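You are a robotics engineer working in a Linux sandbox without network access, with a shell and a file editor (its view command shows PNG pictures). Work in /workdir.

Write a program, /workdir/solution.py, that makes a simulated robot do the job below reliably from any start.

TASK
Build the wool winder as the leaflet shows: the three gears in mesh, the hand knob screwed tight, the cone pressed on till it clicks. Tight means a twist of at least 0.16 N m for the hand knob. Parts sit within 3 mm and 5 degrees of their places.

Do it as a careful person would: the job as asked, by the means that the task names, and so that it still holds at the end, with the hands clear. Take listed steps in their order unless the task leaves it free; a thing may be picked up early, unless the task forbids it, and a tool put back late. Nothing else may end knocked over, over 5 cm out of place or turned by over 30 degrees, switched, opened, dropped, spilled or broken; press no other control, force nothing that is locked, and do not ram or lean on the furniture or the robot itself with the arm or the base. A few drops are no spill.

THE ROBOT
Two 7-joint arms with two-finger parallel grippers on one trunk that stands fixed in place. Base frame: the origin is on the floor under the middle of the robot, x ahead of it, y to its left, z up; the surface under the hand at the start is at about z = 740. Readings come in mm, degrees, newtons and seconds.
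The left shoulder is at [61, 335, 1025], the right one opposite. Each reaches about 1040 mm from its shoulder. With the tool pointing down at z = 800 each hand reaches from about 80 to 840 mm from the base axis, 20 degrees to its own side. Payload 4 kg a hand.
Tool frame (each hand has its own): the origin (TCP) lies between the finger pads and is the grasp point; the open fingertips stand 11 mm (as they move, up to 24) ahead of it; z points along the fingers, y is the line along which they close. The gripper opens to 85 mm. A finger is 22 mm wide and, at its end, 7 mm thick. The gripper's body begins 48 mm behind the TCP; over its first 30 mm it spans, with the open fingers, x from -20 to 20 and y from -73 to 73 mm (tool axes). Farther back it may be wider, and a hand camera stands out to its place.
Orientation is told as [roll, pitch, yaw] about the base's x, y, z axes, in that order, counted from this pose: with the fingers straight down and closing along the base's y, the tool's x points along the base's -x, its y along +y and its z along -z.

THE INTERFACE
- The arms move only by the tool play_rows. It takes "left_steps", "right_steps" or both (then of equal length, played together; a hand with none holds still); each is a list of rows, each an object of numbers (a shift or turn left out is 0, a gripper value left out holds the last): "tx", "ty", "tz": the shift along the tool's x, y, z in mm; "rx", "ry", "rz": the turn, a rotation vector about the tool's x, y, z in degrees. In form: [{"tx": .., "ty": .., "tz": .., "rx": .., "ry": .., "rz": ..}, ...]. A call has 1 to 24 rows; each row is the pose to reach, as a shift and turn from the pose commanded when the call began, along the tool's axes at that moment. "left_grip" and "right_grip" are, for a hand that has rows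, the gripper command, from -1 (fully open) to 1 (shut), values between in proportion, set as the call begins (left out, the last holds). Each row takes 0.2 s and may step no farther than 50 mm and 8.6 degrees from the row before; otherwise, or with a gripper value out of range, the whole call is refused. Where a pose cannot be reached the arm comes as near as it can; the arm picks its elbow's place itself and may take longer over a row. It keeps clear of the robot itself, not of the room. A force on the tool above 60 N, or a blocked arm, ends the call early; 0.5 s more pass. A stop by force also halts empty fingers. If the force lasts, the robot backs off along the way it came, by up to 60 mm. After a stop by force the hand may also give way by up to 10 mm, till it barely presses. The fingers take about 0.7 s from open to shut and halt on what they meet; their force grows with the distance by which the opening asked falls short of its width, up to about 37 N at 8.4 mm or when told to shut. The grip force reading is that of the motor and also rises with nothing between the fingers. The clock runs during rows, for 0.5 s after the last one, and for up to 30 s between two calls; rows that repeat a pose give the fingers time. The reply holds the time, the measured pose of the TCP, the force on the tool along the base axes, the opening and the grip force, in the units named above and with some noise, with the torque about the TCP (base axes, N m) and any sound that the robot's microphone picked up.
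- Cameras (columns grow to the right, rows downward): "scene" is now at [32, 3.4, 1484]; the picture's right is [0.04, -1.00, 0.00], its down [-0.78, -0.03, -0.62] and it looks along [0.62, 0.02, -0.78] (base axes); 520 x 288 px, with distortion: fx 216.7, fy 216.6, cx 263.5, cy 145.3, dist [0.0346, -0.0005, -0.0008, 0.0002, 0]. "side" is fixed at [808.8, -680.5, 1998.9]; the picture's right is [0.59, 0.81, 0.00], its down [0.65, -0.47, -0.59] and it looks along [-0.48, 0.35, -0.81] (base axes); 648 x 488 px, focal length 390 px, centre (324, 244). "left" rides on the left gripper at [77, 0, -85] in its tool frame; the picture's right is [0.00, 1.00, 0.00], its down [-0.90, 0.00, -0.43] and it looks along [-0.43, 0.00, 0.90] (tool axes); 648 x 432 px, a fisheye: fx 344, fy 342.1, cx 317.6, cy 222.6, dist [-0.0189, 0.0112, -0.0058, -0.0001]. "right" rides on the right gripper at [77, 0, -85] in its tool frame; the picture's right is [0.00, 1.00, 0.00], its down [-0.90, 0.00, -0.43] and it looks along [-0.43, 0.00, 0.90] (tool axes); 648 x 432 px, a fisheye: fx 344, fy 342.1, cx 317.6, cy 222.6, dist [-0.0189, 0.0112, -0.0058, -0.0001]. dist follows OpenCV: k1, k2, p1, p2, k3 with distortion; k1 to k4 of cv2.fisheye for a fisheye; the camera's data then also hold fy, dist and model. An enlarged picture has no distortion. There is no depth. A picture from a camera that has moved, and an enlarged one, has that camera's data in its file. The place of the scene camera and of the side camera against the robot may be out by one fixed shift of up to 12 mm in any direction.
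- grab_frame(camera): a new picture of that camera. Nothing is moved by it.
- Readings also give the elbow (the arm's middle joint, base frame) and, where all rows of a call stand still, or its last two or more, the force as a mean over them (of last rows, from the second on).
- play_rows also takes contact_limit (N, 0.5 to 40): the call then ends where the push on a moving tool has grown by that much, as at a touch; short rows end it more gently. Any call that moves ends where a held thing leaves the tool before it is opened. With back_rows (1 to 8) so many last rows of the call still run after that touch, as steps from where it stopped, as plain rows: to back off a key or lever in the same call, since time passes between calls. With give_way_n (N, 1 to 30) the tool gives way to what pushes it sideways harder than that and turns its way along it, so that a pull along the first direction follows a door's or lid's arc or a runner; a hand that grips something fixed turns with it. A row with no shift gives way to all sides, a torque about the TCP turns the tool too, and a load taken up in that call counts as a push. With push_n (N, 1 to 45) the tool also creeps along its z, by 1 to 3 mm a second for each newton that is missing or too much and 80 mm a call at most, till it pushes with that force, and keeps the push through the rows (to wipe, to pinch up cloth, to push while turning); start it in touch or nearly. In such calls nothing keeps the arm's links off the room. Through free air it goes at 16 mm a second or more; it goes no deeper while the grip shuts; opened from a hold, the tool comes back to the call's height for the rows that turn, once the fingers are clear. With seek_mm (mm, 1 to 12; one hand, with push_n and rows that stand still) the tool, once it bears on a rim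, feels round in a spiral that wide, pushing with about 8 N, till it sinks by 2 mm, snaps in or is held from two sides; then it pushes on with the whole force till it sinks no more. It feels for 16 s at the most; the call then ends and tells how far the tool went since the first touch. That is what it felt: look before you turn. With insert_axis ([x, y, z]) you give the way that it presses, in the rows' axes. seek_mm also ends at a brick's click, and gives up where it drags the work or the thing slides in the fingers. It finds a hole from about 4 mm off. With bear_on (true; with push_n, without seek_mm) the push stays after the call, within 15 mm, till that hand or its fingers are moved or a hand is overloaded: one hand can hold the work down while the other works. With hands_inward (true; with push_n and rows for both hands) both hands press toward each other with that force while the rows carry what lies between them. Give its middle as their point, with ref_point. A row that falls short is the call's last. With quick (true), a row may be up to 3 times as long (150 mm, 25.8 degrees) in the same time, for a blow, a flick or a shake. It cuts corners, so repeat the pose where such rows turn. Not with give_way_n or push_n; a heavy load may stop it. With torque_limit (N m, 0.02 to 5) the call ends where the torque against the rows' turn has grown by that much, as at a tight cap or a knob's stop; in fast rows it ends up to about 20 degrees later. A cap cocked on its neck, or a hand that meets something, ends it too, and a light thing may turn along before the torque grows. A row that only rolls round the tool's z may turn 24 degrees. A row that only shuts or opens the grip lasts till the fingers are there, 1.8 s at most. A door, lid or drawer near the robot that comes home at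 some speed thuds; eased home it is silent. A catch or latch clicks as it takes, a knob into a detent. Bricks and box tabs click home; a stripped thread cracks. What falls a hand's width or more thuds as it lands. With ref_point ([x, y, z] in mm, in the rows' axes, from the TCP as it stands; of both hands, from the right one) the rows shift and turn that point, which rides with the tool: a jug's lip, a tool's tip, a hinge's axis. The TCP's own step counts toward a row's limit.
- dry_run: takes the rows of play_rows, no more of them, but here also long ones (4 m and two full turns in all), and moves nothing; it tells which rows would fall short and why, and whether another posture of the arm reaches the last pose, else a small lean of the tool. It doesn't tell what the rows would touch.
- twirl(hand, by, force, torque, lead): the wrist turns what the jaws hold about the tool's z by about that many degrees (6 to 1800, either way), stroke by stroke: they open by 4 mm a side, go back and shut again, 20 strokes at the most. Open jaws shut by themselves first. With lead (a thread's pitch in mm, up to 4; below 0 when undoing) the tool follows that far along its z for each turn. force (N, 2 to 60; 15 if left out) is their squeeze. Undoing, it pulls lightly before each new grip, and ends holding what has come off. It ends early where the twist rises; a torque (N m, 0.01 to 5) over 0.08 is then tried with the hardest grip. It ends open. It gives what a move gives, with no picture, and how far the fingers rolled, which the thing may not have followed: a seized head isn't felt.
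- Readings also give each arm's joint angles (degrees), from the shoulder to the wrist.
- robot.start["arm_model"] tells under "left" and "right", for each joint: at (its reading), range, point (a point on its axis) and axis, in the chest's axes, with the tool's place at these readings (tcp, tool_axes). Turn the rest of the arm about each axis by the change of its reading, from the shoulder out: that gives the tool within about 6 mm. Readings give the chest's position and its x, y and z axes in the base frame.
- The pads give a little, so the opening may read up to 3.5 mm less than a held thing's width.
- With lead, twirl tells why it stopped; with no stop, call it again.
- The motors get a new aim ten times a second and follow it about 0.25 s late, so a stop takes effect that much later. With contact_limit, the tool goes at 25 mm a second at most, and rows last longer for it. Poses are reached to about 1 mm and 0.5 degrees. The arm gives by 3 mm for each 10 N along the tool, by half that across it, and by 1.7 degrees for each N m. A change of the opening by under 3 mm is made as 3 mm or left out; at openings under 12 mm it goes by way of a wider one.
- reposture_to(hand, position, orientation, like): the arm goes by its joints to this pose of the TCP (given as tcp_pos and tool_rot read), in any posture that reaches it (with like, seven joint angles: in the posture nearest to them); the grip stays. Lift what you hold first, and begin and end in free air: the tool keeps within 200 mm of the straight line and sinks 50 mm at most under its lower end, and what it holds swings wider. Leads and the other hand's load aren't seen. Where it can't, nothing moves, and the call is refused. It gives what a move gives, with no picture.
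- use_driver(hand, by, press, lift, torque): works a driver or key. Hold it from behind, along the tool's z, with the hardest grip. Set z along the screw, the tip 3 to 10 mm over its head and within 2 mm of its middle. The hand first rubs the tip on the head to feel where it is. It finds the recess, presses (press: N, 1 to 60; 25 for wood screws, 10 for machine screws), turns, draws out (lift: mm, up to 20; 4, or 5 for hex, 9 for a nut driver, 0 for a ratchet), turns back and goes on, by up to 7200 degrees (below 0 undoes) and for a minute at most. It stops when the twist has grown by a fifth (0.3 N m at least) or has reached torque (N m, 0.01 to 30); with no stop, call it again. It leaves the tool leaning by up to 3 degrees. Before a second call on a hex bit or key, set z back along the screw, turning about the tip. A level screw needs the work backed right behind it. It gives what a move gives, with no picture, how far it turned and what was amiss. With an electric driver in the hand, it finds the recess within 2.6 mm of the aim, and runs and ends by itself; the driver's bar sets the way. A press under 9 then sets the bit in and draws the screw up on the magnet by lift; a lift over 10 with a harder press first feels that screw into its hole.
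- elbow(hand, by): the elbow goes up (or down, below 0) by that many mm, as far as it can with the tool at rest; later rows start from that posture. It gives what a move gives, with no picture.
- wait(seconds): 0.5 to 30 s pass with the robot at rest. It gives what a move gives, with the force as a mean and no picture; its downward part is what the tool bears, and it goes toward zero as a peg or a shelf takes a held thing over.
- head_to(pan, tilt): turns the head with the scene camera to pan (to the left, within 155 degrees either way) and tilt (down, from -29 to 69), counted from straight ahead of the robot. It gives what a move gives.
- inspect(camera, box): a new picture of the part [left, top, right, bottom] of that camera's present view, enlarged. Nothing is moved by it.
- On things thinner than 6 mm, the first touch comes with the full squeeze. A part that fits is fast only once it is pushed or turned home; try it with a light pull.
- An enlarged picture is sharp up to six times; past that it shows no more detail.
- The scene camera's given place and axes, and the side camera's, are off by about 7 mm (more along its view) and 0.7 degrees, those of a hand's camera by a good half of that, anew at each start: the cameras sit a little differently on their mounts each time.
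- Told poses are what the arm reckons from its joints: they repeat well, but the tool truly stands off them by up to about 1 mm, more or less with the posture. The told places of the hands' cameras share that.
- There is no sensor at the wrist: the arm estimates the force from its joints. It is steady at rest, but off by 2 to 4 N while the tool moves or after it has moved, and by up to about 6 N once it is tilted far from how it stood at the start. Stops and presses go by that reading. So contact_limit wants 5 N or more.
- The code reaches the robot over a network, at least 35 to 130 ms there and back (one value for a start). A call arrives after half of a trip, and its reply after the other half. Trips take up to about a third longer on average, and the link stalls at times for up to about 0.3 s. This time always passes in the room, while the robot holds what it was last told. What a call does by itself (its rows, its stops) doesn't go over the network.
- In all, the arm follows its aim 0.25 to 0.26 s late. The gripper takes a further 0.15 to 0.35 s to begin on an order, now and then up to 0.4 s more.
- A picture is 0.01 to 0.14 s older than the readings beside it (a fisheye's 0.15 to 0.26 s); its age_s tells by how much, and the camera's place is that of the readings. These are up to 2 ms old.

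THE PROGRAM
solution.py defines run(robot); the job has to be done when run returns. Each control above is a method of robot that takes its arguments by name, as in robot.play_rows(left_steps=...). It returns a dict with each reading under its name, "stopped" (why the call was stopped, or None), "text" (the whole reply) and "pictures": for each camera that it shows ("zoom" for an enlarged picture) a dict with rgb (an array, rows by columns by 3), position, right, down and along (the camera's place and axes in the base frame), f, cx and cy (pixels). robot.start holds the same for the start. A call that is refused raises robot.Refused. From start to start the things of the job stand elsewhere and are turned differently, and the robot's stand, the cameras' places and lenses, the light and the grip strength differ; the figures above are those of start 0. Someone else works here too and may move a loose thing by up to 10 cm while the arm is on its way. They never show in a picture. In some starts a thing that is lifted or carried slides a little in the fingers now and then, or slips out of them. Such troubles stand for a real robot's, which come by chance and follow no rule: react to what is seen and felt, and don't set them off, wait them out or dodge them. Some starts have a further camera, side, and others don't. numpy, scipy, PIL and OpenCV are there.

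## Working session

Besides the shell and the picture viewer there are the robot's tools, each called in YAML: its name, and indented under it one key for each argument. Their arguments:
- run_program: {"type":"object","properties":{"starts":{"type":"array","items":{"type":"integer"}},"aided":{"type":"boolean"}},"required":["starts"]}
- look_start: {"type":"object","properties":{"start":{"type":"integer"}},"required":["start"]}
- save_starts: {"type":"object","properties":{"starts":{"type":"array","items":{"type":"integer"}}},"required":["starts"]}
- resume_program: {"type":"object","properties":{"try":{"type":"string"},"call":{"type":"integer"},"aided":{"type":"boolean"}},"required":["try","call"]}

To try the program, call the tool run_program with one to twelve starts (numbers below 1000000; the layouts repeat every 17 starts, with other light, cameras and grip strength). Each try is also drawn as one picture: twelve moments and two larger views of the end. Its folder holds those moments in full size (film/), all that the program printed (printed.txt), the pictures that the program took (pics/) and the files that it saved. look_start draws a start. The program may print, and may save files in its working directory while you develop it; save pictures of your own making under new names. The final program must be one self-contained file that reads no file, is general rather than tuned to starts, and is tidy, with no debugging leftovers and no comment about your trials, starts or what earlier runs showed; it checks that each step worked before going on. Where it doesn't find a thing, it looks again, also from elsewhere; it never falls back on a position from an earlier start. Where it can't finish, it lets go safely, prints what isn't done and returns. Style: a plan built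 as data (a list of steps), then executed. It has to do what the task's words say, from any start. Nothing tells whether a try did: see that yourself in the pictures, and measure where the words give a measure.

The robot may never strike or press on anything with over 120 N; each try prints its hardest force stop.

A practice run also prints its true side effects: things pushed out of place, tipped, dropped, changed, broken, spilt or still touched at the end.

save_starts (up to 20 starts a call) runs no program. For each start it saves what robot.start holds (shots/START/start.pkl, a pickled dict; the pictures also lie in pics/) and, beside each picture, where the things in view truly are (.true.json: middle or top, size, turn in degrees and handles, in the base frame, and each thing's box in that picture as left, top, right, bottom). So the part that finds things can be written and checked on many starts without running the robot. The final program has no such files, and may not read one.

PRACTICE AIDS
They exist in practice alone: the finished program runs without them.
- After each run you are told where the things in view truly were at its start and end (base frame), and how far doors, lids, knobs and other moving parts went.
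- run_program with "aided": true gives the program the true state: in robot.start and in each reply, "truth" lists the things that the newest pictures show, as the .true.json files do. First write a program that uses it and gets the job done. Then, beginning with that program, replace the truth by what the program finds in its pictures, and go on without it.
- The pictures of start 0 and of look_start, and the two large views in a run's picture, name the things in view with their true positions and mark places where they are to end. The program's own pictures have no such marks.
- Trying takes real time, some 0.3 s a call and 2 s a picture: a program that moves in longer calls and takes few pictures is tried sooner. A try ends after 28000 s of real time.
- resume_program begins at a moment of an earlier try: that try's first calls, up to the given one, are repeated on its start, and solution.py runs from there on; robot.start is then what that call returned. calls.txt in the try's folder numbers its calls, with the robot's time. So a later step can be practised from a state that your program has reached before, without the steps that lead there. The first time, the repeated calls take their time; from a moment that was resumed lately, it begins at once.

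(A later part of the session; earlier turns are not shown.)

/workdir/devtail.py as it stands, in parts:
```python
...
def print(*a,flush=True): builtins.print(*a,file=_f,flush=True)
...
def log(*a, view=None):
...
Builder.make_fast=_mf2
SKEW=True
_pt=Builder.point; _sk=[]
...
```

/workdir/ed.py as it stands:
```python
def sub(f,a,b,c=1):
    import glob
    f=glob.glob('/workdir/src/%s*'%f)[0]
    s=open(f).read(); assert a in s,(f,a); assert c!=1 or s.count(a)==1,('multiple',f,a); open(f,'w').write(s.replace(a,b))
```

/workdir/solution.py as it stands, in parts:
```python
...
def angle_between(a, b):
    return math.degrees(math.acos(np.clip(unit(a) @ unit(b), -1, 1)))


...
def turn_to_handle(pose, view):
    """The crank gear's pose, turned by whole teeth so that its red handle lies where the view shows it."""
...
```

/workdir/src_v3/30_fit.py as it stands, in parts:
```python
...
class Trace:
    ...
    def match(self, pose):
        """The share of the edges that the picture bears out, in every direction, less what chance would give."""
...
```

```bash
cd /workdir && for s in 214 181; do echo == $s; sed -n '/grasp crank/,$p' runs/035_start$s/log.txt | cut -c1-150 | grep -v "level\|cand\|confirm\| base "; done; python3 - <<'E'
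import glob,re
from PIL import Image, ImageDraw
fs=[]
for s in (214,181,166,192):
    L=open(f'runs/035_start{s}/log.txt').read().splitlines()
    ns=[];prev=None
    for l in L:
        m=re.match(r'#(\d+) c\d+ t\d+ (\w+)',l)
        if not m: continue
        if m[2]=='held' and prev in('lower','seek','slid'): ns.append(int(m[1]))
        prev=m[2]
    fs+=[(s,glob.glob(f'runs/035_start{s}/o{n:03d}_*.jpg')[0]) for n in ns]
M=Image.new('RGB',(400*4,400*((len(fs)+3)//4)))
for i,(s,f) in enumerate(fs):
    im=Image.open(f).convert('RGB'); im.thumbnail((400,400)); ImageDraw.Draw(im).text((3,3),f'{s} '+f.split('/')[-1],fill='yellow'); M.paste(im,(400*(i%4),400*(i//4)))
M.save('v/hold035.png'); print(len(fs))
E
```

```text
== 214
#97 c64 t169 grasp crank gear right ('end', 19, 0, 0) [-75.    -0.08   0.03] 48.0 0.65 None 
#102 c73 t191 gap 23.1 24.0 [-0.16 -0.38  0.02] 
#103 c75 t193 held [ 0.03 -0.13 43.27] [-0.09 -0.22  0.03] [ 0.02 -0.21  0.13] 0.75 23.1 22.76 
#105 c78 t196 held [ 0.25  0.14 43.17] [ 0.04 -0.02  0.1 ] [ 0.01 -0.02  0.06] 0.73 23.1 22.94 
#106 c81 t199 held [ 0.19 -0.31 42.87] [-0.19 -0.24 -0.14] [ 0.09 -0.06  0.05] 0.73 23.1 23.01 
#107 c81 t199 YAW before -0.12 true 1.0 
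#108 c83 t207 lower 0.93 [-0.2  1.  -0.5] 22.5 stopped in row 11 (right hand): the force on the tool change 
#109 c84 t207 held [ 0.76 -0.07 43.3 ] [0.46 0.08 0.06] [-0.07  0.9  -0.26] 0.71 22.5 22.81 
#110 c84 t207 SKEW -9.21 
#112 c89 t213 POST crank gear [-0.04  0.31  0.34] 0.4 -8.44 0.8 1  |err [-0.  2.  0.] tilt 0
#113 c89 t213 YAW after -18.71 true -18.0 
#114 c89 t213 grasp crank gear right ('end', 19, 0, 0) [-75.    -0.4    0.06] 48.0 1.37 0.34 
#119 c95 t228 gap 22.5 24.0 [ 0.3  -0.35 -0.42] 
#120 c95 t228 YAW before -18.46 true -25.0 
#121 c96 t229 lower 0.2 [-0.7  0.4  5.3] 22.5 None 
#122 c97 t229   slid? 0.22 0.75 [-0.05 -0.39 -0.03] [ 0.02 -0.04  6.96] 
#123 c97 t229 held [ 0.24 -0.36 42.2 ] [-0.05 -0.39 -0.03] [ 0.02 -0.04  6.96] 0.75 22.5 23.8 
#125 c102 t236 POST crank gear [-0.07  0.3   0.28] 0.37 0.04 0.8 1  |err [-0.  0.  0.] tilt 0
#126 c102 t236 YAW after -9.98 true -10.0 
#127 c102 t236 grasp crank gear right ('end', 19, -12, 0) [-60.   -12.37  -0.01] 48.0 1.51 0.28 
#132 c108 t250 gap 22.1 24.0 [ 0.78 -0.76 -0.24] 
#133 c108 t250 YAW before -9.96 true -10.0 
#134 c109 t251 lower -0.74 [-2.5  0.5  3.1] 22.1 None 
#135 c110 t251 held [ 4.78 -0.21 41.3 ] [-0.1   0.01 -0.6 ] [ 0.07 -0.21  0.07] 0.78 22.1 24.55 
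#137 c114 t257 POST crank gear [ 0.13  0.31 -0.08] 0.44 -0.01 0.8 1  |err [ 0.  1. -0.] tilt 0
#138 c114 t257 YAW after -10.03 true -10.0 
#139 c114 t257 grasp crank gear right ('end', 26, 0, 0) [-75.    -0.41   0.17] 48.0 1.51 -0.08 
#144 c120 t270 gap 23.5 24.0 [-0.43 -0.2  -0.75] 
#145 c120 t270 YAW before -10.0 true -10.0 
#146 c121 t271 lower -0.57 [-0.6 -0.1  3.1] 23.5 None 
#147 c122 t271 held [ 0.15 -0.12 48.13] [ 0.07 -0.51 -0.74] [ 0.14 -0.3   0.02] 0.72 23.5 17.08 
#149 c127 t278 POST crank gear [0.31 0.28 0.35] 0.4 -0.45 0.8 1  |err [-1.  1.  0.] tilt 0
#150 c127 t278 YAW after -0.45 true 0.0 
crank gear: in place
VERDICT {'crank gear': np.float64(1.3), 'idler gear': np.float64(304.3), 'spindle gear': np.float64(252.8), 'thrust ring': np.float64(417.6), 'hand kn
CPU 55 s, calls 130, t 285, rss 340 MB
== 181
#75 c56 t145 grasp crank gear left ('end', 19, 0, 0) [-120.     -0.02    0.  ] 48.0 0.96 None 
#80 c64 t168 gap 23.6 24.0 [ 0.03 -0.24 -0.07] 
#81 c66 t170 held [ 0.26  0.14 43.08] [-0.04  0.3  -0.2 ] [ 0.06 -0.    0.1 ] 0.71 23.6 22.7 
#83 c70 t177 held [-1.5   0.53 42.76] [-0.08 -0.36  0.01] [ 0.17 -0.02  0.05] 0.79 23.6 23.24 
#84 c73 t181 held [-1.25  0.42 42.94] [ 0.03 -0.11 -0.01] [-0.   -0.    0.03] 0.79 23.6 23.07 
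#85 c73 t181 YAW before -15.0 true -15.0 
#86 c75 t188 lower 0.07 [-2.1  0.6 -0.5] 23.6 stopped in row 11 (left hand): the force on the tool changed 
#87 c76 t188 held [-1.23  0.55 42.94] [ 0.11  0.01 -0.1 ] [0.02 0.11 0.08] 0.74 23.6 22.99 
#88 c77 t190 SKEW -22.6 
#90 c82 t197 POST crank gear [0.25 0.24 0.14] 0.43 -23.36 0.77 1  |err [-0.  0.  0.] tilt 0
#91 c82 t197 YAW after -22.89 true -23.0 
#92 c82 t197 grasp crank gear left ('end', 19, 0, 0) [75.   -0.17 -0.4 ] 48.0 1.45 0.14 
#97 c88 t212 gap 23.6 24.0 [0.4  0.24 0.39] 
#98 c88 t212 YAW before -23.24 true -24.0 
#99 c89 t213 lower 0.3 [-0.2 -1.2  1.6] 23.6 stopped in row 3 (left hand): the force on the tool changed  
#100 c90 t213 held [-0.04  0.69 43.42] [-0.27  0.07  0.01] [ 0.35 -0.13  1.38] 0.77 23.6 22.51 
#102 c95 t220 POST crank gear [0.27 0.73 0.22] 0.43 -0.83 0.78 1  |err [ 0. -0.  0.] tilt 0
#103 c95 t220 YAW after 9.0 true 9.0 
#104 c95 t220 grasp crank gear left ('end', 19, -12, 0) [135.   -11.82  -0.39] 48.0 1.54 0.22 
#109 c101 t235 gap 23.6 24.0 [ 0.01 -0.27 -0.81] 
#110 c101 t235 YAW before 9.16 true 8.0 
#111 c102 t236 lower -0.08 [-0.1  0.  -0.3] 23.6 stopped in row 4 (left hand): the force on the tool changed  
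#112 c103 t236 held [ 3.81 -0.35 41.79] [ 0.3  -0.24  0.14] [ 0.44 -0.03  1.04] 0.76 23.6 24.69 
#114 c108 t243 POST crank gear [ 0.81  0.47 -0.12] 0.41 0.13 0.8 1  |err [ 1.  1. -0.] tilt 0
#115 c108 t243 YAW after -9.97 true -10.0 
#116 c108 t243 grasp crank gear left ('end', 26, 0, 0) [120.     0.03  -0.41] 48.0 1.58 -0.12 
#121 c114 t257 gap 24.0 24.0 [ 0.28  0.05 -0.25] 
#122 c114 t257 YAW before -9.72 true -10.0 
#123 c115 t258 lower -0.77 [-1.9 -1.6  5.2] 24.0 None 
#124 c116 t258 held [-0.13  0.2  48.91] [ 0.   -0.16 -0.79] [ 0.25 -0.02  0.03] 0.76 24.0 16.23 
#126 c121 t265 POST crank gear [0.52 0.4  0.27] 0.37 -0.05 0.78 1  |err [1. 0. 0.] tilt 0
#127 c121 t265 YAW after -0.19 true 0.0 
crank gear: in place
VERDICT {'crank gear': np.float64(0.6), 'idler gear': np.float64(346.0), 'spindle gear': np.float64(233.8), 'thrust ring': np.float64(382.0), 'hand kn
CPU 50 s, calls 124, t 272, rss 349 MB
15
```

View /workdir/v/hold035.png

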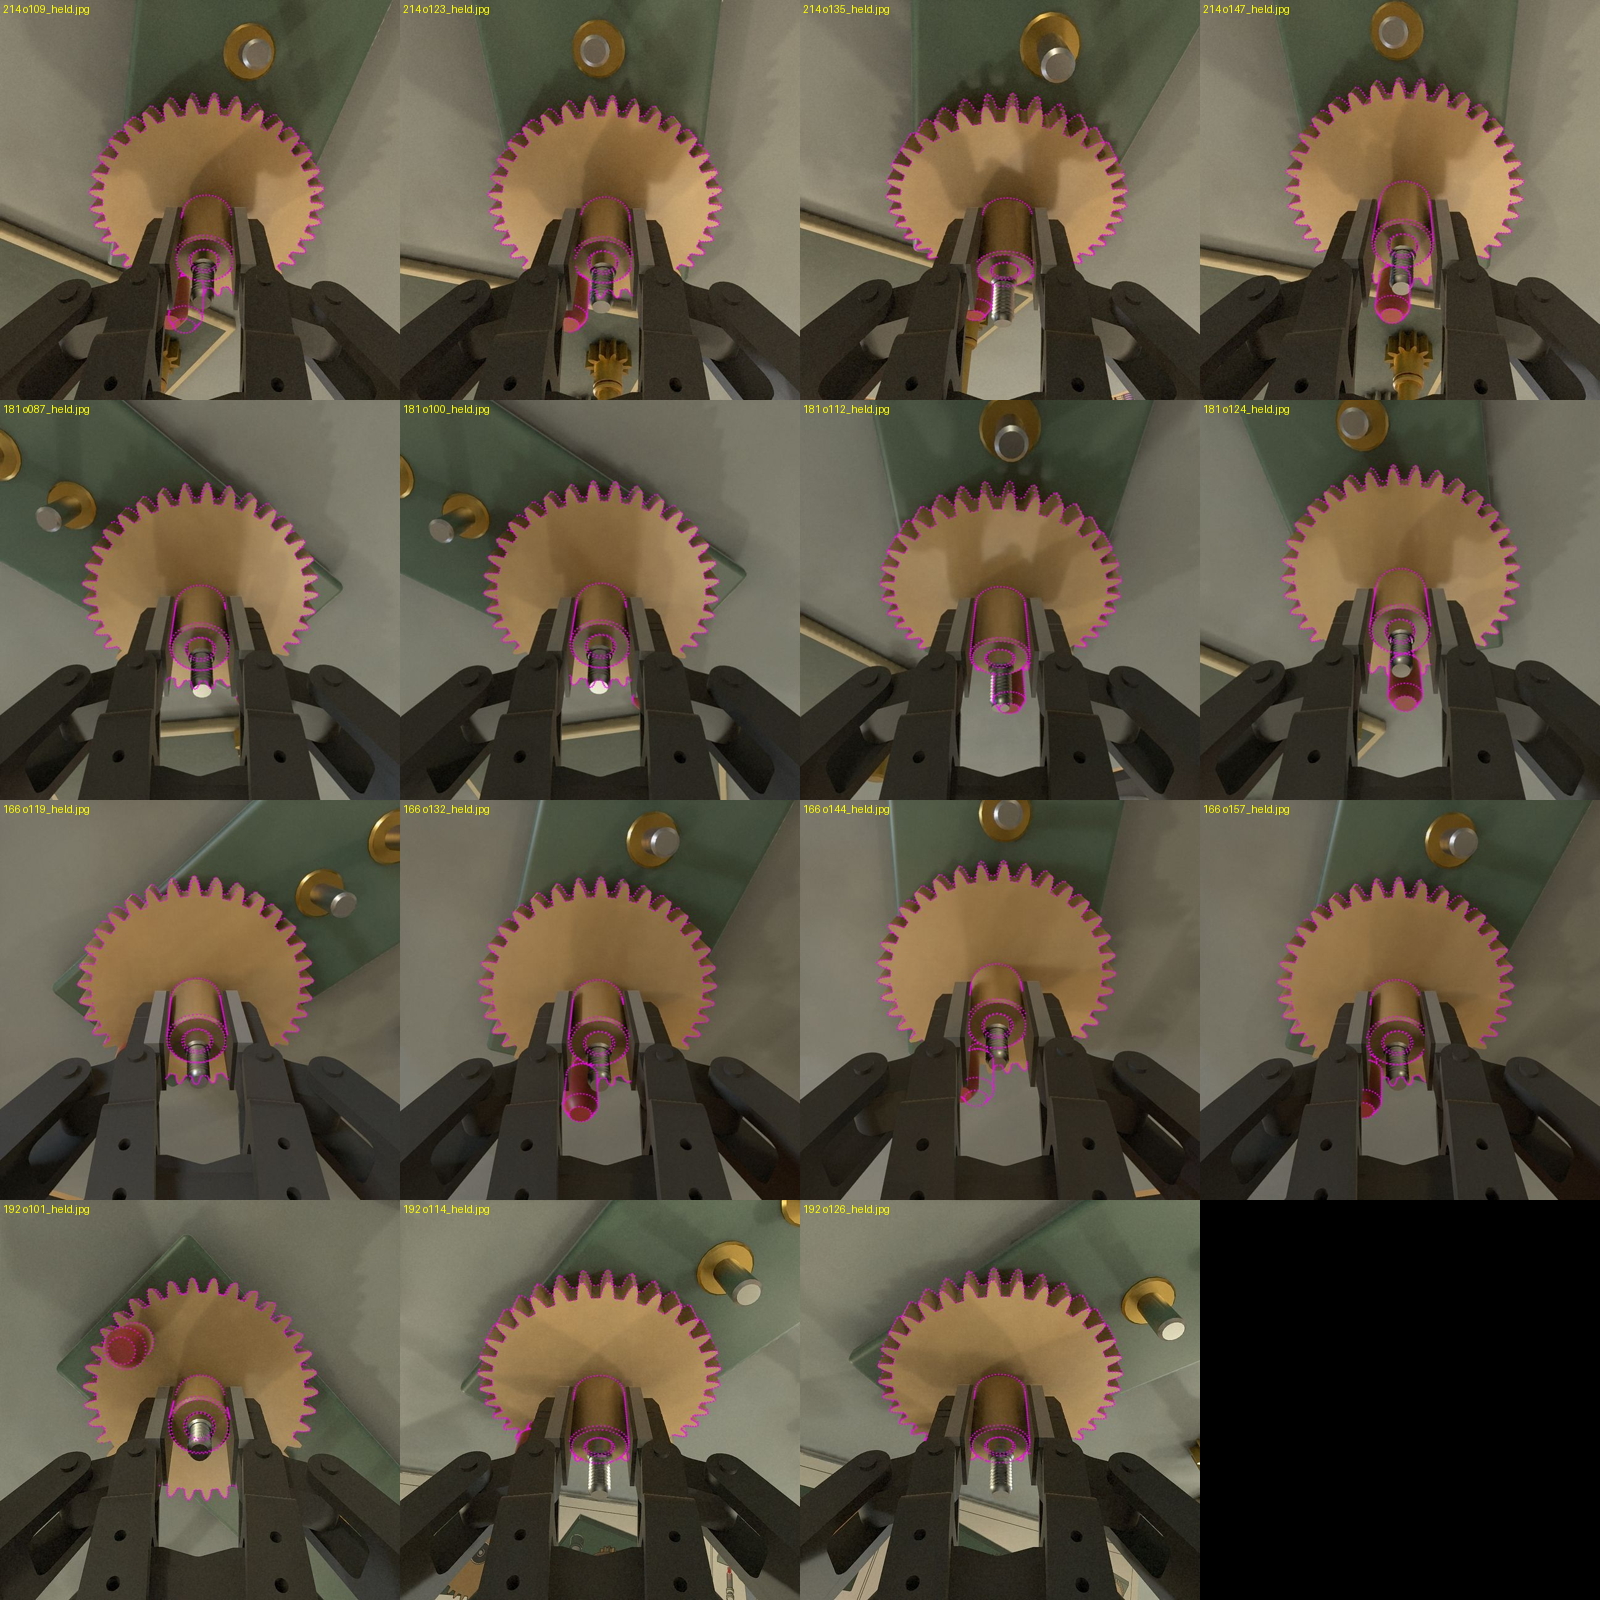

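```bash
cd /workdir && python3 - <<'E'
from ed import sub
sub('80','''        if hand.holds == "crank gear":
            turned = turn_to_handle(held, view)
            held = turned if angle_between(turned.R[:, 0], held.R[:, 0]) < 25 else held
''','')
sub('85','self.corrections > 3 or','self.corrections > 4 or')
E
sed -i 's/^STEPS=1/STEPS=8/; s/^SKEW=True/SKEW=False/' devtail.py
python3 mkfinal.py /workdir/solution.py && python3 -m py_compile solution.py && diff final_v1.py solution.py; md5sum solution.py; awk 'length>120' solution.py | wc -l; grep -n "log(\|truth\|open(\|pickle" solution.py; sed -n 1,20p solution.py
```

```text
unused def run
unused in edges {'coarse'}
unused in edges {'coarse'}
unused def screw
unused def click
2426 lines; longest 120 over 120: 0
2040c2040
<     Step("crank gear", "slide"),
---
>     Step("crank gear", "point"),
2204c2204
<         self.pushes = 0
---
>         self.pushes = self.corrections = 0
2240c2240
<         if height is not None and height < 3.2 and (step.fixing == "slide" or name in self.fast):
---
>         if height is not None and height < 3.2 and self.finished(step):
2253a2254,2263
>     def finished(self, step):
>         """Whether a seated part needs nothing more. One that points askew is set right where that can be done."""
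>         if step.fixing != "point":
>             return step.fixing == "slide" or step.part in self.fast
>         pose = self.bench.places[step.part]
>         if abs(wrap(pose.yaw - self.bench.places["base"].yaw)) < 2.5:
>             return True
>         self.corrections += 1
>         return self.corrections > 4 or self.planner.direct_grasp(step, pose) is None
> 
2335a2346,2354
> 
>     def point(self, step, hand):
>         """Slides a part on, and turns it on its post toward the way that it points on the leaflet."""
>         self.slide(step, hand)
>         self.handler.check_hold(hand)
>         for _, pose, _ in self.planner.ways_on(step, hand, hand.grasp, hand.width)[:1]:
>             angle = np.clip(wrap(pose.yaw - hand.carried.yaw), -60, 60)
>             if abs(angle) > 2:
>                 hand.line(hand.aim.turned(turn(UP * angle), hand.carried.p), contact_limit=8)
5e1803d4978406390a0427543aa446db  solution.py
0
412:        self.tone = cv2.GaussianBlur(np.log(self.rgb.astype(np.float32) + 14), (0, 0), 0.9)
668:        tone = cv2.resize(np.log(view.rgb.astype(np.float32) + 14), None, fx=self.shrink, fy=self.shrink,
862:        tone = cv2.GaussianBlur(np.log(view.rgb.astype(np.float32) + 6), (0, 0), 0.7)
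"""Builds the wool winder.

The hands' cameras are calibrated on the base. Each part is found by its colour and fitted by its edges. Then PLAN,
near the end of this file, is worked through: a part is taken, turned upright or passed to the other hand if need
be, seated, made fast, and looked at before the next one. Units are millimetres, degrees and newtons.
"""
import copy
import math
from dataclasses import dataclass
from functools import cached_property, lru_cache
from itertools import product

import cv2
import numpy as np
from scipy.spatial import cKDTree
from scipy.spatial.transform import Rotation

TABLE = 740.0
BOARD = 8.0
UP = np.array([0.0, 0.0, 1.0])
```

run_program:
  starts: [231,232,233,234,235,236,237,238,239,240,241,242]

```text
start 231: the program ran to its end; ended at 785 s after 293 calls; force stops 0; side effects: none; picture: runs/036_start231/film.png
truly, at the start (base frame, mm): winder base middle [672.0, -59.0, 779.0], turned 107.0 degrees; large crank gear middle [588.0, -273.0, 769.0], turned 92.0 degrees; idler gear middle [730.0, -350.0, 760.0], turned 90.0 degrees; spindle gear middle [730.0, -260.0, 778.0], turned 90.0 degrees; thrust ring middle [666.0, 291.0, 757.0], turned 87.0 degrees; platter middle [594.0, 168.0, 758.0], turned 131.0 degrees; yarn guide middle [758.0, 323.0, 789.0], turned -84.0 degrees; hand knob middle [814.0, 270.0, 748.0], turned 76.0 degrees; winding cone middle [738.0, 211.0, 764.0], turned -62.0 degrees; wool winder leaflet middle [396.0, -88.0, 873.0], turned 93.0 degrees; gear board middle [660.0, -305.0, 744.0], turned 90.0 degrees; winder parts board middle [663.0, 236.0, 752.0], turned 87.0 degrees
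truly, at the end (base frame, mm): winder base middle [672.0, -59.0, 779.0], turned 107.0 degrees; large crank gear middle [693.0, -124.0, 777.0], turned 107.0 degrees; idler gear middle [670.0, -53.0, 768.0], turned 120.0 degrees; spindle gear middle [660.0, -18.0, 786.0], turned 108.0 degrees; thrust ring middle [692.0, -124.0, 800.0], turned 104.0 degrees; platter middle [659.0, -18.0, 795.0], turned 125.0 degrees; yarn guide middle [639.0, 46.0, 797.0], turned -118.0 degrees; hand knob middle [692.0, -124.0, 812.0], turned -71.0 degrees; winding cone middle [660.0, -18.0, 850.0], turned 82.0 degrees
crank gear: in place
idler gear: in place
spindle gear: in place
thrust ring: in place
hand knob: in place
platter: it is no longer where it was
platter: in place
winding cone: in place
yarn guide: in place

start 232: the program ran to its end; ended at 718 s after 260 calls; force stops 0; side effects: none; picture: runs/036_start232/film.png
truly, at the start (base frame, mm): winder base middle [571.0, 87.0, 779.0], turned -47.0 degrees; large crank gear middle [623.0, 425.0, 769.0], turned 97.0 degrees; idler gear middle [510.0, 421.0, 760.0], turned 131.0 degrees; spindle gear middle [502.0, 267.0, 778.0], turned -119.0 degrees; thrust ring middle [587.0, -237.0, 757.0], turned -94.0 degrees; platter middle [594.0, -143.0, 758.0], turned 110.0 degrees; yarn guide middle [687.0, -260.0, 789.0], turned -116.0 degrees; hand knob middle [493.0, -255.0, 756.0], turned -133.0 degrees; winding cone middle [454.0, -155.0, 760.0], turned -118.0 degrees; winder parts board middle [591.0, -183.0, 752.0], turned -94.0 degrees; gear board middle [580.0, 350.0, 744.0], turned -93.0 degrees
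truly, at the end (base frame, mm): winder base middle [571.0, 87.0, 779.0], turned -47.0 degrees; large crank gear middle [525.0, 137.0, 777.0], turned -47.0 degrees; idler gear middle [576.0, 82.0, 768.0], turned 95.0 degrees; spindle gear middle [601.0, 56.0, 786.0], turned -119.0 degrees; thrust ring middle [525.0, 138.0, 800.0], turned 94.0 degrees; platter middle [600.0, 56.0, 795.0], turned 114.0 degrees; yarn guide middle [646.0, 7.0, 797.0], turned -88.0 degrees; hand knob middle [525.0, 137.0, 812.0], turned -105.0 degrees; winding cone middle [601.0, 56.0, 850.0], turned 55.0 degrees; gear board middle [580.0, 350.0, 744.0], turned -93.0 degrees
crank gear: in place
idler gear: in place
spindle gear: in place
thrust ring: in place
hand knob: in place
platter: in place
winding cone: in place
yarn guide: in place

start 233: the program ran to its end; ended at 717 s after 252 calls; force stops 0; side effects: none; picture: runs/036_start233/film.png
truly, at the start (base frame, mm): winder base middle [542.0, -18.0, 779.0], turned 59.0 degrees; large crank gear middle [608.0, 324.0, 769.0], turned -32.0 degrees; idler gear middle [488.0, 308.0, 760.0], turned -96.0 degrees; spindle gear middle [613.0, 111.0, 759.0], turned -168.0 degrees; thrust ring middle [593.0, -332.0, 757.0], turned -94.0 degrees; platter middle [655.0, -241.0, 758.0], turned -94.0 degrees; yarn guide middle [637.0, -349.0, 789.0], turned -130.0 degrees; hand knob middle [461.0, -350.0, 748.0], turned -41.0 degrees; winding cone middle [433.0, -295.0, 756.0], turned 45.0 degrees; gear board middle [582.0, 250.0, 744.0], turned -86.0 degrees; winder parts board middle [597.0, -277.0, 752.0], turned -94.0 degrees; wool winder leaflet middle [825.0, 81.0, 873.0], turned -90.0 degrees
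truly, at the end (base frame, mm): winder base middle [542.0, -18.0, 779.0], turned 59.0 degrees; large crank gear middle [507.0, -76.0, 777.0], turned 59.0 degrees; idler gear middle [546.0, -12.0, 768.0], turned -108.0 degrees; spindle gear middle [565.0, 19.0, 786.0], turned 167.0 degrees; thrust ring middle [507.0, -76.0, 800.0], turned -80.0 degrees; platter middle [565.0, 19.0, 795.0], turned -65.0 degrees; yarn guide middle [600.0, 76.0, 797.0], turned -176.0 degrees; hand knob middle [507.0, -76.0, 812.0], turned -28.0 degrees; winding cone middle [565.0, 19.0, 850.0], turned -136.0 degrees
crank gear: in place
idler gear: in place
spindle gear: in place
thrust ring: in place
hand knob: in place
platter: in place
winding cone: in place
yarn guide: in place

start 234: the program ran to its end; ended at 717 s after 277 calls; force stops 0; side effects: none; picture: runs/036_start234/film.png
truly, at the start (base frame, mm): winder base middle [569.0, -167.0, 779.0], turned -18.0 degrees; large crank gear middle [677.0, 222.0, 769.0], turned -169.0 degrees; idler gear middle [557.0, 242.0, 760.0], turned -63.0 degrees; spindle gear middle [619.0, 84.0, 778.0], turned 39.0 degrees; thrust ring middle [638.0, -435.0, 757.0], turned -95.0 degrees; platter middle [700.0, -345.0, 758.0], turned -95.0 degrees; yarn guide middle [707.0, -446.0, 790.0], turned -95.0 degrees; hand knob middle [545.0, -382.0, 756.0], turned -166.0 degrees; winding cone middle [586.0, -330.0, 793.0], turned -95.0 degrees; gear board middle [621.0, 165.0, 744.0], turned -90.0 degrees; winder parts board middle [642.0, -380.0, 752.0], turned -95.0 degrees
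truly, at the end (base frame, mm): winder base middle [569.0, -168.0, 779.0], turned -18.0 degrees; large crank gear middle [505.0, -146.0, 777.0], turned -22.0 degrees; idler gear middle [576.0, -170.0, 768.0], turned -78.0 degrees; spindle gear middle [610.0, -181.0, 786.0], turned 16.0 degrees; thrust ring middle [505.0, -146.0, 800.0], turned 18.0 degrees; platter middle [610.0, -181.0, 795.0], turned -68.0 degrees; yarn guide middle [673.0, -202.0, 797.0], turned -69.0 degrees; hand knob middle [505.0, -146.0, 812.0], turned -139.0 degrees; winding cone middle [610.0, -181.0, 850.0], turned -83.0 degrees
crank gear: in place
idler gear: it is no longer where it was
idler gear: the right hand was stopped on its way: stopped in row 12 (right hand): the held thing left the tool; the commanded pose is now the measured one
idler gear: in place
spindle gear: in place
thrust ring: in place
hand knob: in place
platter: in place
winding cone: in place
yarn guide: in place

start 235: the program ran to its end; ended at 700 s after 251 calls; force stops 0; side effects: none; picture: runs/036_start235/film.png
truly, at the start (base frame, mm): winder base middle [535.0, -63.0, 779.0], turned -162.0 degrees; large crank gear middle [654.0, 305.0, 769.0], turned 13.0 degrees; idler gear middle [480.0, 270.0, 760.0], turned -110.0 degrees; spindle gear middle [511.0, 180.0, 778.0], turned -89.0 degrees; thrust ring middle [590.0, -380.0, 757.0], turned -90.0 degrees; platter middle [659.0, -225.0, 757.0], turned 47.0 degrees; yarn guide middle [486.0, -462.0, 750.0], turned -15.0 degrees; hand knob middle [418.0, -338.0, 748.0], turned 4.0 degrees; winding cone middle [507.0, -254.0, 764.0], turned 89.0 degrees; winder parts board middle [590.0, -325.0, 752.0], turned -90.0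 degrees; gear board middle [580.0, 226.0, 744.0], turned -89.0 degrees
truly, at the end (base frame, mm): winder base middle [535.0, -63.0, 779.0], turned -162.0 degrees; large crank gear middle [600.0, -42.0, 777.0], turned -161.0 degrees; idler gear middle [528.0, -66.0, 768.0], turned -150.0 degrees; spindle gear middle [495.0, -77.0, 786.0], turned -125.0 degrees; platter middle [495.0, -77.0, 795.0], turned 65.0 degrees; yarn guide middle [430.0, -98.0, 797.0], turned 175.0 degrees; hand knob middle [600.0, -42.0, 812.0], turned 8.0 degrees; winding cone middle [495.0, -77.0, 850.0], turned -53.0 degrees; winder parts board middle [590.0, -325.0, 752.0], turned -90.0 degrees
crank gear: in place
idler gear: in place
spindle gear: in place
thrust ring: in place
hand knob: in place
platter: in place
winding cone: in place
yarn guide: in place

start 236: the program ran to its end; ended at 716 s after 266 calls; force stops 0; side effects: none; picture: runs/036_start236/film.png
truly, at the start (base frame, mm): winder base middle [523.0, 97.0, 779.0], turned 80.0 degrees; large crank gear middle [652.0, 445.0, 769.0], turned -40.0 degrees; idler gear middle [485.0, 451.0, 760.0], turned 107.0 degrees; spindle gear middle [513.0, 284.0, 778.0], turned -164.0 degrees; thrust ring middle [565.0, -242.0, 757.0], turned -83.0 degrees; platter middle [608.0, -141.0, 758.0], turned -83.0 degrees; yarn guide middle [614.0, -244.0, 789.0], turned 148.0 degrees; hand knob middle [514.0, -273.0, 756.0], turned -40.0 degrees; winding cone middle [498.0, -157.0, 764.0], turned -40.0 degrees; gear board middle [584.0, 359.0, 744.0], turned -90.0 degrees; winder parts board middle [558.0, -187.0, 752.0], turned -83.0 degrees; wool winder leaflet middle [842.0, 10.0, 873.0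], turned -82.0 degrees
truly, at the end (base frame, mm): winder base middle [523.0, 97.0, 779.0], turned 80.0 degrees; large crank gear middle [511.0, 30.0, 777.0], turned 80.0 degrees; idler gear middle [524.0, 103.0, 768.0], turned 67.0 degrees; spindle gear middle [531.0, 139.0, 786.0], turned -172.0 degrees; thrust ring middle [511.0, 30.0, 800.0], turned -80.0 degrees; platter middle [531.0, 139.0, 795.0], turned -63.0 degrees; yarn guide middle [543.0, 205.0, 797.0], turned 128.0 degrees; hand knob middle [511.0, 30.0, 812.0], turned -33.0 degrees; winding cone middle [531.0, 139.0, 850.0], turned 144.0 degrees; gear board middle [584.0, 359.0, 744.0], turned -90.0 degrees
crank gear: in place
idler gear: in place
spindle gear: in place
thrust ring: in place
hand knob: in place
platter: in place
winding cone: in place
yarn guide: in place

start 237: the program ran to its end; ended at 737 s after 272 calls; force stops 0; side effects: none; picture: runs/036_start237/film.png
truly, at the start (base frame, mm): winder base middle [734.0, 43.0, 779.0], turned -82.0 degrees; large crank gear middle [738.0, 302.0, 769.0], turned 126.0 degrees; idler gear middle [605.0, 340.0, 760.0], turned 79.0 degrees; spindle gear middle [608.0, 241.0, 778.0], turned -19.0 degrees; thrust ring middle [705.0, -290.0, 757.0], turned -86.0 degrees; platter middle [729.0, -196.0, 758.0], turned 105.0 degrees; yarn guide middle [747.0, -323.0, 789.0], turned -6.0 degrees; hand knob middle [527.0, -236.0, 748.0], turned 123.0 degrees; winding cone middle [638.0, -194.0, 793.0], turned -86.0 degrees; winder parts board middle [701.0, -235.0, 752.0], turned -86.0 degrees
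truly, at the end (base frame, mm): winder base middle [734.0, 43.0, 779.0], turned -82.0 degrees; large crank gear middle [725.0, 111.0, 777.0], turned -82.0 degrees; idler gear middle [735.0, 36.0, 768.0], turned 111.0 degrees; spindle gear middle [740.0, 1.0, 786.0], turned -83.0 degrees; thrust ring middle [725.0, 111.0, 800.0], turned -4.0 degrees; platter middle [739.0, 1.0, 795.0], turned 31.0 degrees; yarn guide middle [749.0, -65.0, 797.0], turned 56.0 degrees; hand knob middle [725.0, 111.0, 812.0], turned 160.0 degrees; winding cone middle [740.0, 1.0, 850.0], turned -94.0 degrees
crank gear: in place
idler gear: in place
spindle gear: in place
thrust ring: in place
hand knob: in place
platter: in place
winding cone: in place
yarn guide: it lies otherwise than was thought
yarn guide: in place

start 238: the program ran to its end; ended at 665 s after 245 calls; force stops 0; side effects: none; picture: runs/036_start238/film.png
truly, at the start (base frame, mm): winder base middle [567.0, -51.0, 779.0], turned 41.0 degrees; large crank gear middle [701.0, 245.0, 769.0], turned 144.0 degrees; idler gear middle [555.0, 306.0, 759.0], turned 108.0 degrees; spindle gear middle [586.0, 195.0, 778.0], turned 18.0 degrees; thrust ring middle [655.0, -406.0, 757.0], turned -84.0 degrees; platter middle [650.0, -288.0, 758.0], turned 22.0 degrees; yarn guide middle [725.0, -404.0, 790.0], turned -84.0 degrees; hand knob middle [475.0, -365.0, 748.0], turned 139.0 degrees; winding cone middle [510.0, -284.0, 760.0], turned 85.0 degrees; winder parts board middle [649.0, -351.0, 752.0], turned -84.0 degrees; gear board middle [640.0, 205.0, 744.0], turned -90.0 degrees
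truly, at the end (base frame, mm): winder base middle [567.0, -51.0, 779.0], turned 41.0 degrees; large crank gear middle [516.0, -96.0, 777.0], turned 42.0 degrees; idler gear middle [573.0, -47.0, 768.0], turned 79.0 degrees; spindle gear middle [600.0, -23.0, 786.0], turned 5.0 degrees; thrust ring middle [516.0, -96.0, 800.0], turned -44.0 degrees; platter middle [600.0, -23.0, 795.0], turned 47.0 degrees; yarn guide middle [650.0, 21.0, 797.0], turned 48.0 degrees; hand knob middle [516.0, -96.0, 812.0], turned 167.0 degrees; winding cone middle [600.0, -23.0, 850.0], turned -176.0 degrees
crank gear: in place
idler gear: in place
spindle gear: in place
thrust ring: in place
hand knob: in place
platter: in place
winding cone: in place
yarn guide: in place

start 239: the program ran to its end; ended at 655 s after 244 calls; force stops 0; side effects: none; picture: runs/036_start239/film.png
truly, at the start (base frame, mm): winder base middle [562.0, -38.0, 779.0], turned 146.0 degrees; large crank gear middle [689.0, 298.0, 769.0], turned -106.0 degrees; idler gear middle [481.0, 358.0, 759.0], turned 82.0 degrees; spindle gear middle [544.0, 116.0, 770.0], turned 80.0 degrees; thrust ring middle [592.0, -341.0, 757.0], turned -89.0 degrees; platter middle [645.0, -245.0, 758.0], turned -89.0 degrees; yarn guide middle [664.0, -316.0, 789.0], turned -55.0 degrees; hand knob middle [429.0, -291.0, 748.0], turned 137.0 degrees; winding cone middle [536.0, -272.0, 764.0], turned -150.0 degrees; winder parts board middle [591.0, -286.0, 752.0], turned -89.0 degrees; gear board middle [595.0, 262.0, 744.0], turned -87.0 degrees
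truly, at the end (base frame, mm): winder base middle [562.0, -38.0, 779.0], turned 146.0 degrees; large crank gear middle [619.0, -76.0, 777.0], turned 145.0 degrees; idler gear middle [557.0, -34.0, 768.0], turned 31.0 degrees; spindle gear middle [527.0, -14.0, 786.0], turned 73.0 degrees; thrust ring middle [619.0, -76.0, 800.0], turned -65.0 degrees; platter middle [527.0, -14.0, 795.0], turned -64.0 degrees; yarn guide middle [472.0, 25.0, 797.0], turned 60.0 degrees; hand knob middle [619.0, -76.0, 812.0], turned 134.0 degrees; winding cone middle [527.0, -14.0, 850.0], turned -98.0 degrees
crank gear: in place
idler gear: in place
spindle gear: in place
thrust ring: in place
hand knob: in place
platter: in place
winding cone: in place
yarn guide: in place

start 240: the program ran to its end; ended at 809 s after 307 calls; force stops 0; side effects: none; picture: runs/036_start240/film.png
truly, at the start (base frame, mm): winder base middle [580.0, 30.0, 779.0], turned 29.0 degrees; large crank gear middle [664.0, 338.0, 769.0], turned -78.0 degrees; idler gear middle [563.0, 331.0, 760.0], turned -10.0 degrees; spindle gear middle [605.0, 214.0, 778.0], turned 152.0 degrees; thrust ring middle [640.0, -280.0, 757.0], turned -90.0 degrees; platter middle [696.0, -163.0, 758.0], turned -132.0 degrees; yarn guide middle [697.0, -377.0, 750.0], turned -51.0 degrees; hand knob middle [485.0, -253.0, 748.0], turned 148.0 degrees; winding cone middle [554.0, -195.0, 764.0], turned 42.0 degrees; winder parts board middle [640.0, -225.0, 752.0], turned -90.0 degrees
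truly, at the end (base frame, mm): winder base middle [580.0, 30.0, 779.0], turned 29.0 degrees; large crank gear middle [520.0, -3.0, 777.0], turned 29.0 degrees; idler gear middle [586.0, 33.0, 768.0], turned -34.0 degrees; spindle gear middle [618.0, 50.0, 786.0], turned 131.0 degrees; thrust ring middle [520.0, -4.0, 800.0], turned -56.0 degrees; platter middle [618.0, 50.0, 795.0], turned -120.0 degrees; yarn guide middle [676.0, 83.0, 797.0], turned -152.0 degrees; hand knob middle [520.0, -3.0, 812.0], turned 163.0 degrees; winding cone middle [618.0, 50.0, 850.0], turned -42.0 degrees
crank gear: in place
idler gear: in place
spindle gear: in place
thrust ring: in place
hand knob: in place
platter: in place
winding cone: the right hand was stopped on its way: stopped in row 9 (right hand): the held thing left the tool; the commanded pose is now the measured one
winding cone: in place
yarn guide: it has slipped out of the fingers
yarn guide: in place

start 241: the program ran to its end; ended at 706 s after 250 calls; force stops 0; side effects: none; picture: runs/036_start241/film.png
truly, at the start (base frame, mm): winder base middle [592.0, -68.0, 779.0], turned 155.0 degrees; large crank gear middle [721.0, 293.0, 769.0], turned 164.0 degrees; idler gear middle [533.0, 259.0, 760.0], turned -98.0 degrees; spindle gear middle [584.0, 136.0, 778.0], turned -137.0 degrees; thrust ring middle [640.0, -380.0, 757.0], turned -90.0 degrees; platter middle [672.0, -268.0, 758.0], turned 94.0 degrees; yarn guide middle [600.0, -461.0, 749.0], turned -19.0 degrees; hand knob middle [465.0, -372.0, 748.0], turned 68.0 degrees; winding cone middle [555.0, -283.0, 764.0], turned 82.0 degrees; winder parts board middle [640.0, -325.0, 752.0], turned -90.0 degrees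; gear board middle [643.0, 227.0, 744.0], turned -84.0 degrees
truly, at the end (base frame, mm): winder base middle [591.0, -68.0, 779.0], turned 155.0 degrees; large crank gear middle [654.0, -97.0, 777.0], turned 155.0 degrees; idler gear middle [585.0, -66.0, 768.0], turned -114.0 degrees; spindle gear middle [552.0, -50.0, 786.0], turned -133.0 degrees; platter middle [552.0, -50.0, 795.0], turned 126.0 degrees; yarn guide middle [492.0, -22.0, 797.0], turned -17.0 degrees; hand knob middle [653.0, -97.0, 812.0], turned 73.0 degrees; winding cone middle [552.0, -50.0, 850.0], turned -44.0 degrees
crank gear: in place
idler gear: in place
spindle gear: in place
thrust ring: in place
hand knob: in place
platter: in place
winding cone: in place
yarn guide: in place

start 242: the program ran to its end; ended at 680 s after 247 calls; force stops 0; side effects: none; picture: runs/036_start242/film.png
truly, at the start (base frame, mm): winder base middle [580.0, -85.0, 779.0], turned 2.0 degrees; large crank gear middle [732.0, 287.0, 769.0], turned -80.0 degrees; idler gear middle [547.0, 298.0, 760.0], turned 52.0 degrees; spindle gear middle [594.0, 41.0, 753.0], turned -171.0 degrees; thrust ring middle [640.0, -380.0, 757.0], turned -90.0 degrees; platter middle [695.0, -285.0, 758.0], turned -90.0 degrees; yarn guide middle [651.0, -418.0, 789.0], turned 1.0 degrees; hand knob middle [501.0, -339.0, 748.0], turned 34.0 degrees; winding cone middle [551.0, -268.0, 764.0], turned 157.0 degrees; winder parts board middle [640.0, -325.0, 752.0], turned -90.0 degrees; gear board middle [640.0, 202.0, 744.0], turned -92.0 degrees
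truly, at the end (base frame, mm): winder base middle [580.0, -85.0, 779.0], turned 2.0 degrees; large crank gear middle [512.0, -87.0, 777.0], turned 2.0 degrees; idler gear middle [587.0, -84.0, 768.0], turned 41.0 degrees; spindle gear middle [623.0, -83.0, 786.0], turned 0.0 degrees; thrust ring middle [512.0, -87.0, 800.0], turned -60.0 degrees; platter middle [623.0, -83.0, 795.0], turned -59.0 degrees; yarn guide middle [689.0, -81.0, 797.0], turned -87.0 degrees; hand knob middle [512.0, -87.0, 812.0], turned 50.0 degrees; winding cone middle [623.0, -83.0, 850.0], turned -60.0 degrees
crank gear: in place
idler gear: in place
spindle gear: in place
thrust ring: in place
hand knob: in place
platter: in place
winding cone: in place
yarn guide: in place
```

run_program:
  starts: [243,244,245,246,247]

```text
start 243: the program ran to its end; ended at 681 s after 251 calls; force stops 0; side effects: none; picture: runs/037_start243/film.png
truly, at the start (base frame, mm): winder base middle [617.0, 25.0, 779.0], turned 153.0 degrees; large crank gear middle [697.0, 285.0, 769.0], turned 149.0 degrees; idler gear middle [540.0, 291.0, 760.0], turned 76.0 degrees; spindle gear middle [669.0, 166.0, 770.0], turned -11.0 degrees; thrust ring middle [664.0, -282.0, 757.0], turned -89.0 degrees; platter middle [705.0, -200.0, 758.0], turned 62.0 degrees; yarn guide middle [707.0, -305.0, 789.0], turned -69.0 degrees; hand knob middle [476.0, -259.0, 748.0], turned 128.0 degrees; winding cone middle [562.0, -169.0, 764.0], turned -173.0 degrees; winder parts board middle [662.0, -227.0, 752.0], turned -89.0 degrees; gear board middle [641.0, 312.0, 744.0], turned -90.0 degrees
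truly, at the end (base frame, mm): winder base middle [617.0, 25.0, 779.0], turned 153.0 degrees; large crank gear middle [677.0, -5.0, 777.0], turned 153.0 degrees; idler gear middle [610.0, 29.0, 768.0], turned 67.0 degrees; spindle gear middle [579.0, 45.0, 786.0], turned -33.0 degrees; thrust ring middle [677.0, -5.0, 800.0], turned -70.0 degrees; platter middle [579.0, 45.0, 795.0], turned 80.0 degrees; yarn guide middle [518.0, 74.0, 797.0], turned -6.0 degrees; hand knob middle [678.0, -5.0, 812.0], turned 116.0 degrees; winding cone middle [579.0, 45.0, 850.0], turned -46.0 degrees
crank gear: in place
idler gear: in place
spindle gear: in place
thrust ring: in place
hand knob: in place
platter: in place
winding cone: in place
yarn guide: in place

start 244: the program ran to its end; ended at 720 s after 267 calls; force stops 0; side effects: none; picture: runs/037_start244/film.png
truly, at the start (base frame, mm): winder base middle [559.0, 62.0, 779.0], turned -166.0 degrees; large crank gear middle [740.0, 359.0, 769.0], turned 113.0 degrees; idler gear middle [614.0, 348.0, 760.0], turned -36.0 degrees; spindle gear middle [610.0, 277.0, 778.0], turned 101.0 degrees; thrust ring middle [640.0, -280.0, 757.0], turned -90.0 degrees; platter middle [695.0, -185.0, 758.0], turned -90.0 degrees; yarn guide middle [651.0, -329.0, 781.0], turned -141.0 degrees; hand knob middle [492.0, -260.0, 748.0], turned 3.0 degrees; winding cone middle [491.0, -150.0, 760.0], turned 102.0 degrees; winder parts board middle [640.0, -225.0, 752.0], turned -90.0 degrees; gear board middle [638.0, 302.0, 744.0], turned -84.0 degrees; wool winder leaflet middle [888.0, -1.0, 873.0], turned -92.0 degrees
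truly, at the end (base frame, mm): winder base middle [559.0, 62.0, 779.0], turned -166.0 degrees; large crank gear middle [625.0, 79.0, 777.0], turned -165.0 degrees; idler gear middle [552.0, 61.0, 768.0], turned -77.0 degrees; spindle gear middle [518.0, 52.0, 786.0], turned 89.0 degrees; thrust ring middle [625.0, 79.0, 800.0], turned -82.0 degrees; platter middle [518.0, 52.0, 795.0], turned -62.0 degrees; yarn guide middle [453.0, 35.0, 797.0], turned 142.0 degrees; hand knob middle [625.0, 79.0, 812.0], turned 18.0 degrees; winding cone middle [518.0, 52.0, 850.0], turned -33.0 degrees
crank gear: in place
idler gear: in place
spindle gear: in place
thrust ring: in place
hand knob: in place
platter: it is no longer where it was
platter: in place
winding cone: in place
yarn guide: in place

start 245: the program ran to its end; ended at 834 s after 301 calls; force stops 0; side effects: none; picture: runs/037_start245/film.png
truly, at the start (base frame, mm): winder base middle [536.0, -8.0, 779.0], turned 177.0 degrees; large crank gear middle [666.0, 360.0, 769.0], turned 18.0 degrees; idler gear middle [515.0, 407.0, 759.0], turned 56.0 degrees; spindle gear middle [538.0, 235.0, 778.0], turned 3.0 degrees; thrust ring middle [590.0, -280.0, 757.0], turned -90.0 degrees; platter middle [607.0, -157.0, 758.0], turned -19.0 degrees; yarn guide middle [705.0, -314.0, 755.0], turned 23.0 degrees; hand knob middle [426.0, -259.0, 748.0], turned -124.0 degrees; winding cone middle [425.0, -148.0, 756.0], turned -67.0 degrees; winder parts board middle [590.0, -225.0, 752.0], turned -90.0 degrees; gear board middle [603.0, 320.0, 744.0], turned -80.0 degrees
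truly, at the end (base frame, mm): winder base middle [536.0, -8.0, 779.0], turned 177.0 degrees; large crank gear middle [604.0, -12.0, 777.0], turned 177.0 degrees; idler gear middle [529.0, -7.0, 768.0], turned -126.0 degrees; spindle gear middle [493.0, -5.0, 786.0], turned -31.0 degrees; thrust ring middle [604.0, -12.0, 800.0], turned -147.0 degrees; platter middle [493.0, -5.0, 795.0], turned -3.0 degrees; yarn guide middle [426.0, -1.0, 797.0], turned -129.0 degrees; hand knob middle [604.0, -12.0, 812.0], turned -126.0 degrees; winding cone middle [493.0, -5.0, 850.0], turned 115.0 degrees
crank gear: in place
idler gear: it has slipped out of the fingers
idler gear: in place
spindle gear: in place
thrust ring: in place
hand knob: in place
platter: the right hand was stopped on its way: stopped in row 11 (right hand): the held thing left the tool; the commanded pose is now the measured one
platter: it has slipped out of the fingers
platter: in place
winding cone: in place
yarn guide: in place

start 246: the program ran to its end; ended at 767 s after 272 calls; force stops 0; side effects: none; picture: runs/037_start246/film.png
truly, at the start (base frame, mm): winder base middle [529.0, 71.0, 779.0], turned -166.0 degrees; large crank gear middle [629.0, 314.0, 769.0], turned -173.0 degrees; idler gear middle [498.0, 385.0, 760.0], turned -106.0 degrees; spindle gear middle [537.0, 261.0, 778.0], turned -78.0 degrees; thrust ring middle [588.0, -292.0, 757.0], turned -97.0 degrees; platter middle [654.0, -204.0, 758.0], turned -97.0 degrees; yarn guide middle [657.0, -305.0, 790.0], turned -97.0 degrees; hand knob middle [430.0, -234.0, 748.0], turned -108.0 degrees; winding cone middle [526.0, -200.0, 764.0], turned 141.0 degrees; winder parts board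 middle [595.0, -237.0, 752.0], turned -97.0 degrees; gear board middle [596.0, 319.0, 744.0], turned -78.0 degrees
truly, at the end (base frame, mm): winder base middle [530.0, 71.0, 779.0], turned -166.0 degrees; large crank gear middle [596.0, 87.0, 777.0], turned -166.0 degrees; idler gear middle [523.0, 69.0, 768.0], turned -127.0 degrees; spindle gear middle [488.0, 61.0, 786.0], turned -97.0 degrees; thrust ring middle [595.0, 87.0, 800.0], turned -67.0 degrees; platter middle [488.0, 61.0, 795.0], turned -69.0 degrees; yarn guide middle [423.0, 45.0, 797.0], turned -175.0 degrees; hand knob middle [596.0, 88.0, 812.0], turned -80.0 degrees; winding cone middle [488.0, 61.0, 850.0], turned -35.0 degrees; gear board middle [596.0, 319.0, 744.0], turned -78.0 degrees
crank gear: in place
idler gear: in place
spindle gear: in place
thrust ring: in place
hand knob: in place
platter: in place
winding cone: in place
yarn guide: in place

start 247: the program ran to its end; ended at 802 s after 303 calls; force stops 0; side effects: none; picture: runs/037_start247/film.png
truly, at the start (base frame, mm): winder base middle [580.0, 9.0, 779.0], turned -1.0 degrees; large crank gear middle [640.0, 421.0, 769.0], turned -85.0 degrees; idler gear middle [495.0, 453.0, 760.0], turned -20.0 degrees; spindle gear middle [526.0, 273.0, 778.0], turned -13.0 degrees; thrust ring middle [600.0, -234.0, 757.0], turned -96.0 degrees; platter middle [621.0, -142.0, 758.0], turned 106.0 degrees; yarn guide middle [538.0, -262.0, 789.0], turned -69.0 degrees; hand knob middle [434.0, -226.0, 748.0], turned 8.0 degrees; winding cone middle [420.0, -122.0, 756.0], turned 114.0 degrees; gear board middle [590.0, 354.0, 744.0], turned -94.0 degrees; winder parts board middle [606.0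, -179.0, 752.0], turned -96.0 degrees; wool winder leaflet middle [867.0, 111.0, 873.0], turned -93.0 degrees
truly, at the end (base frame, mm): winder base middle [580.0, 9.0, 779.0], turned -1.0 degrees; large crank gear middle [512.0, 10.0, 777.0], turned 1.0 degrees; idler gear middle [587.0, 9.0, 768.0], turned -67.0 degrees; spindle gear middle [623.0, 8.0, 786.0], turned -37.0 degrees; thrust ring middle [511.0, 10.0, 800.0], turned -38.0 degrees; platter middle [623.0, 8.0, 795.0], turned 119.0 degrees; yarn guide middle [690.0, 7.0, 797.0], turned -82.0 degrees; hand knob middle [512.0, 10.0, 812.0], turned -1.0 degrees; winding cone middle [623.0, 8.0, 850.0], turned -76.0 degrees; gear board middle [590.0, 354.0, 744.0], turned -94.0 degrees
crank gear: in place
idler gear: in place
spindle gear: in place
thrust ring: in place
hand knob: in place
platter: in place
winding cone: in place
yarn guide: it has slipped out of the fingers
yarn guide: in place
```

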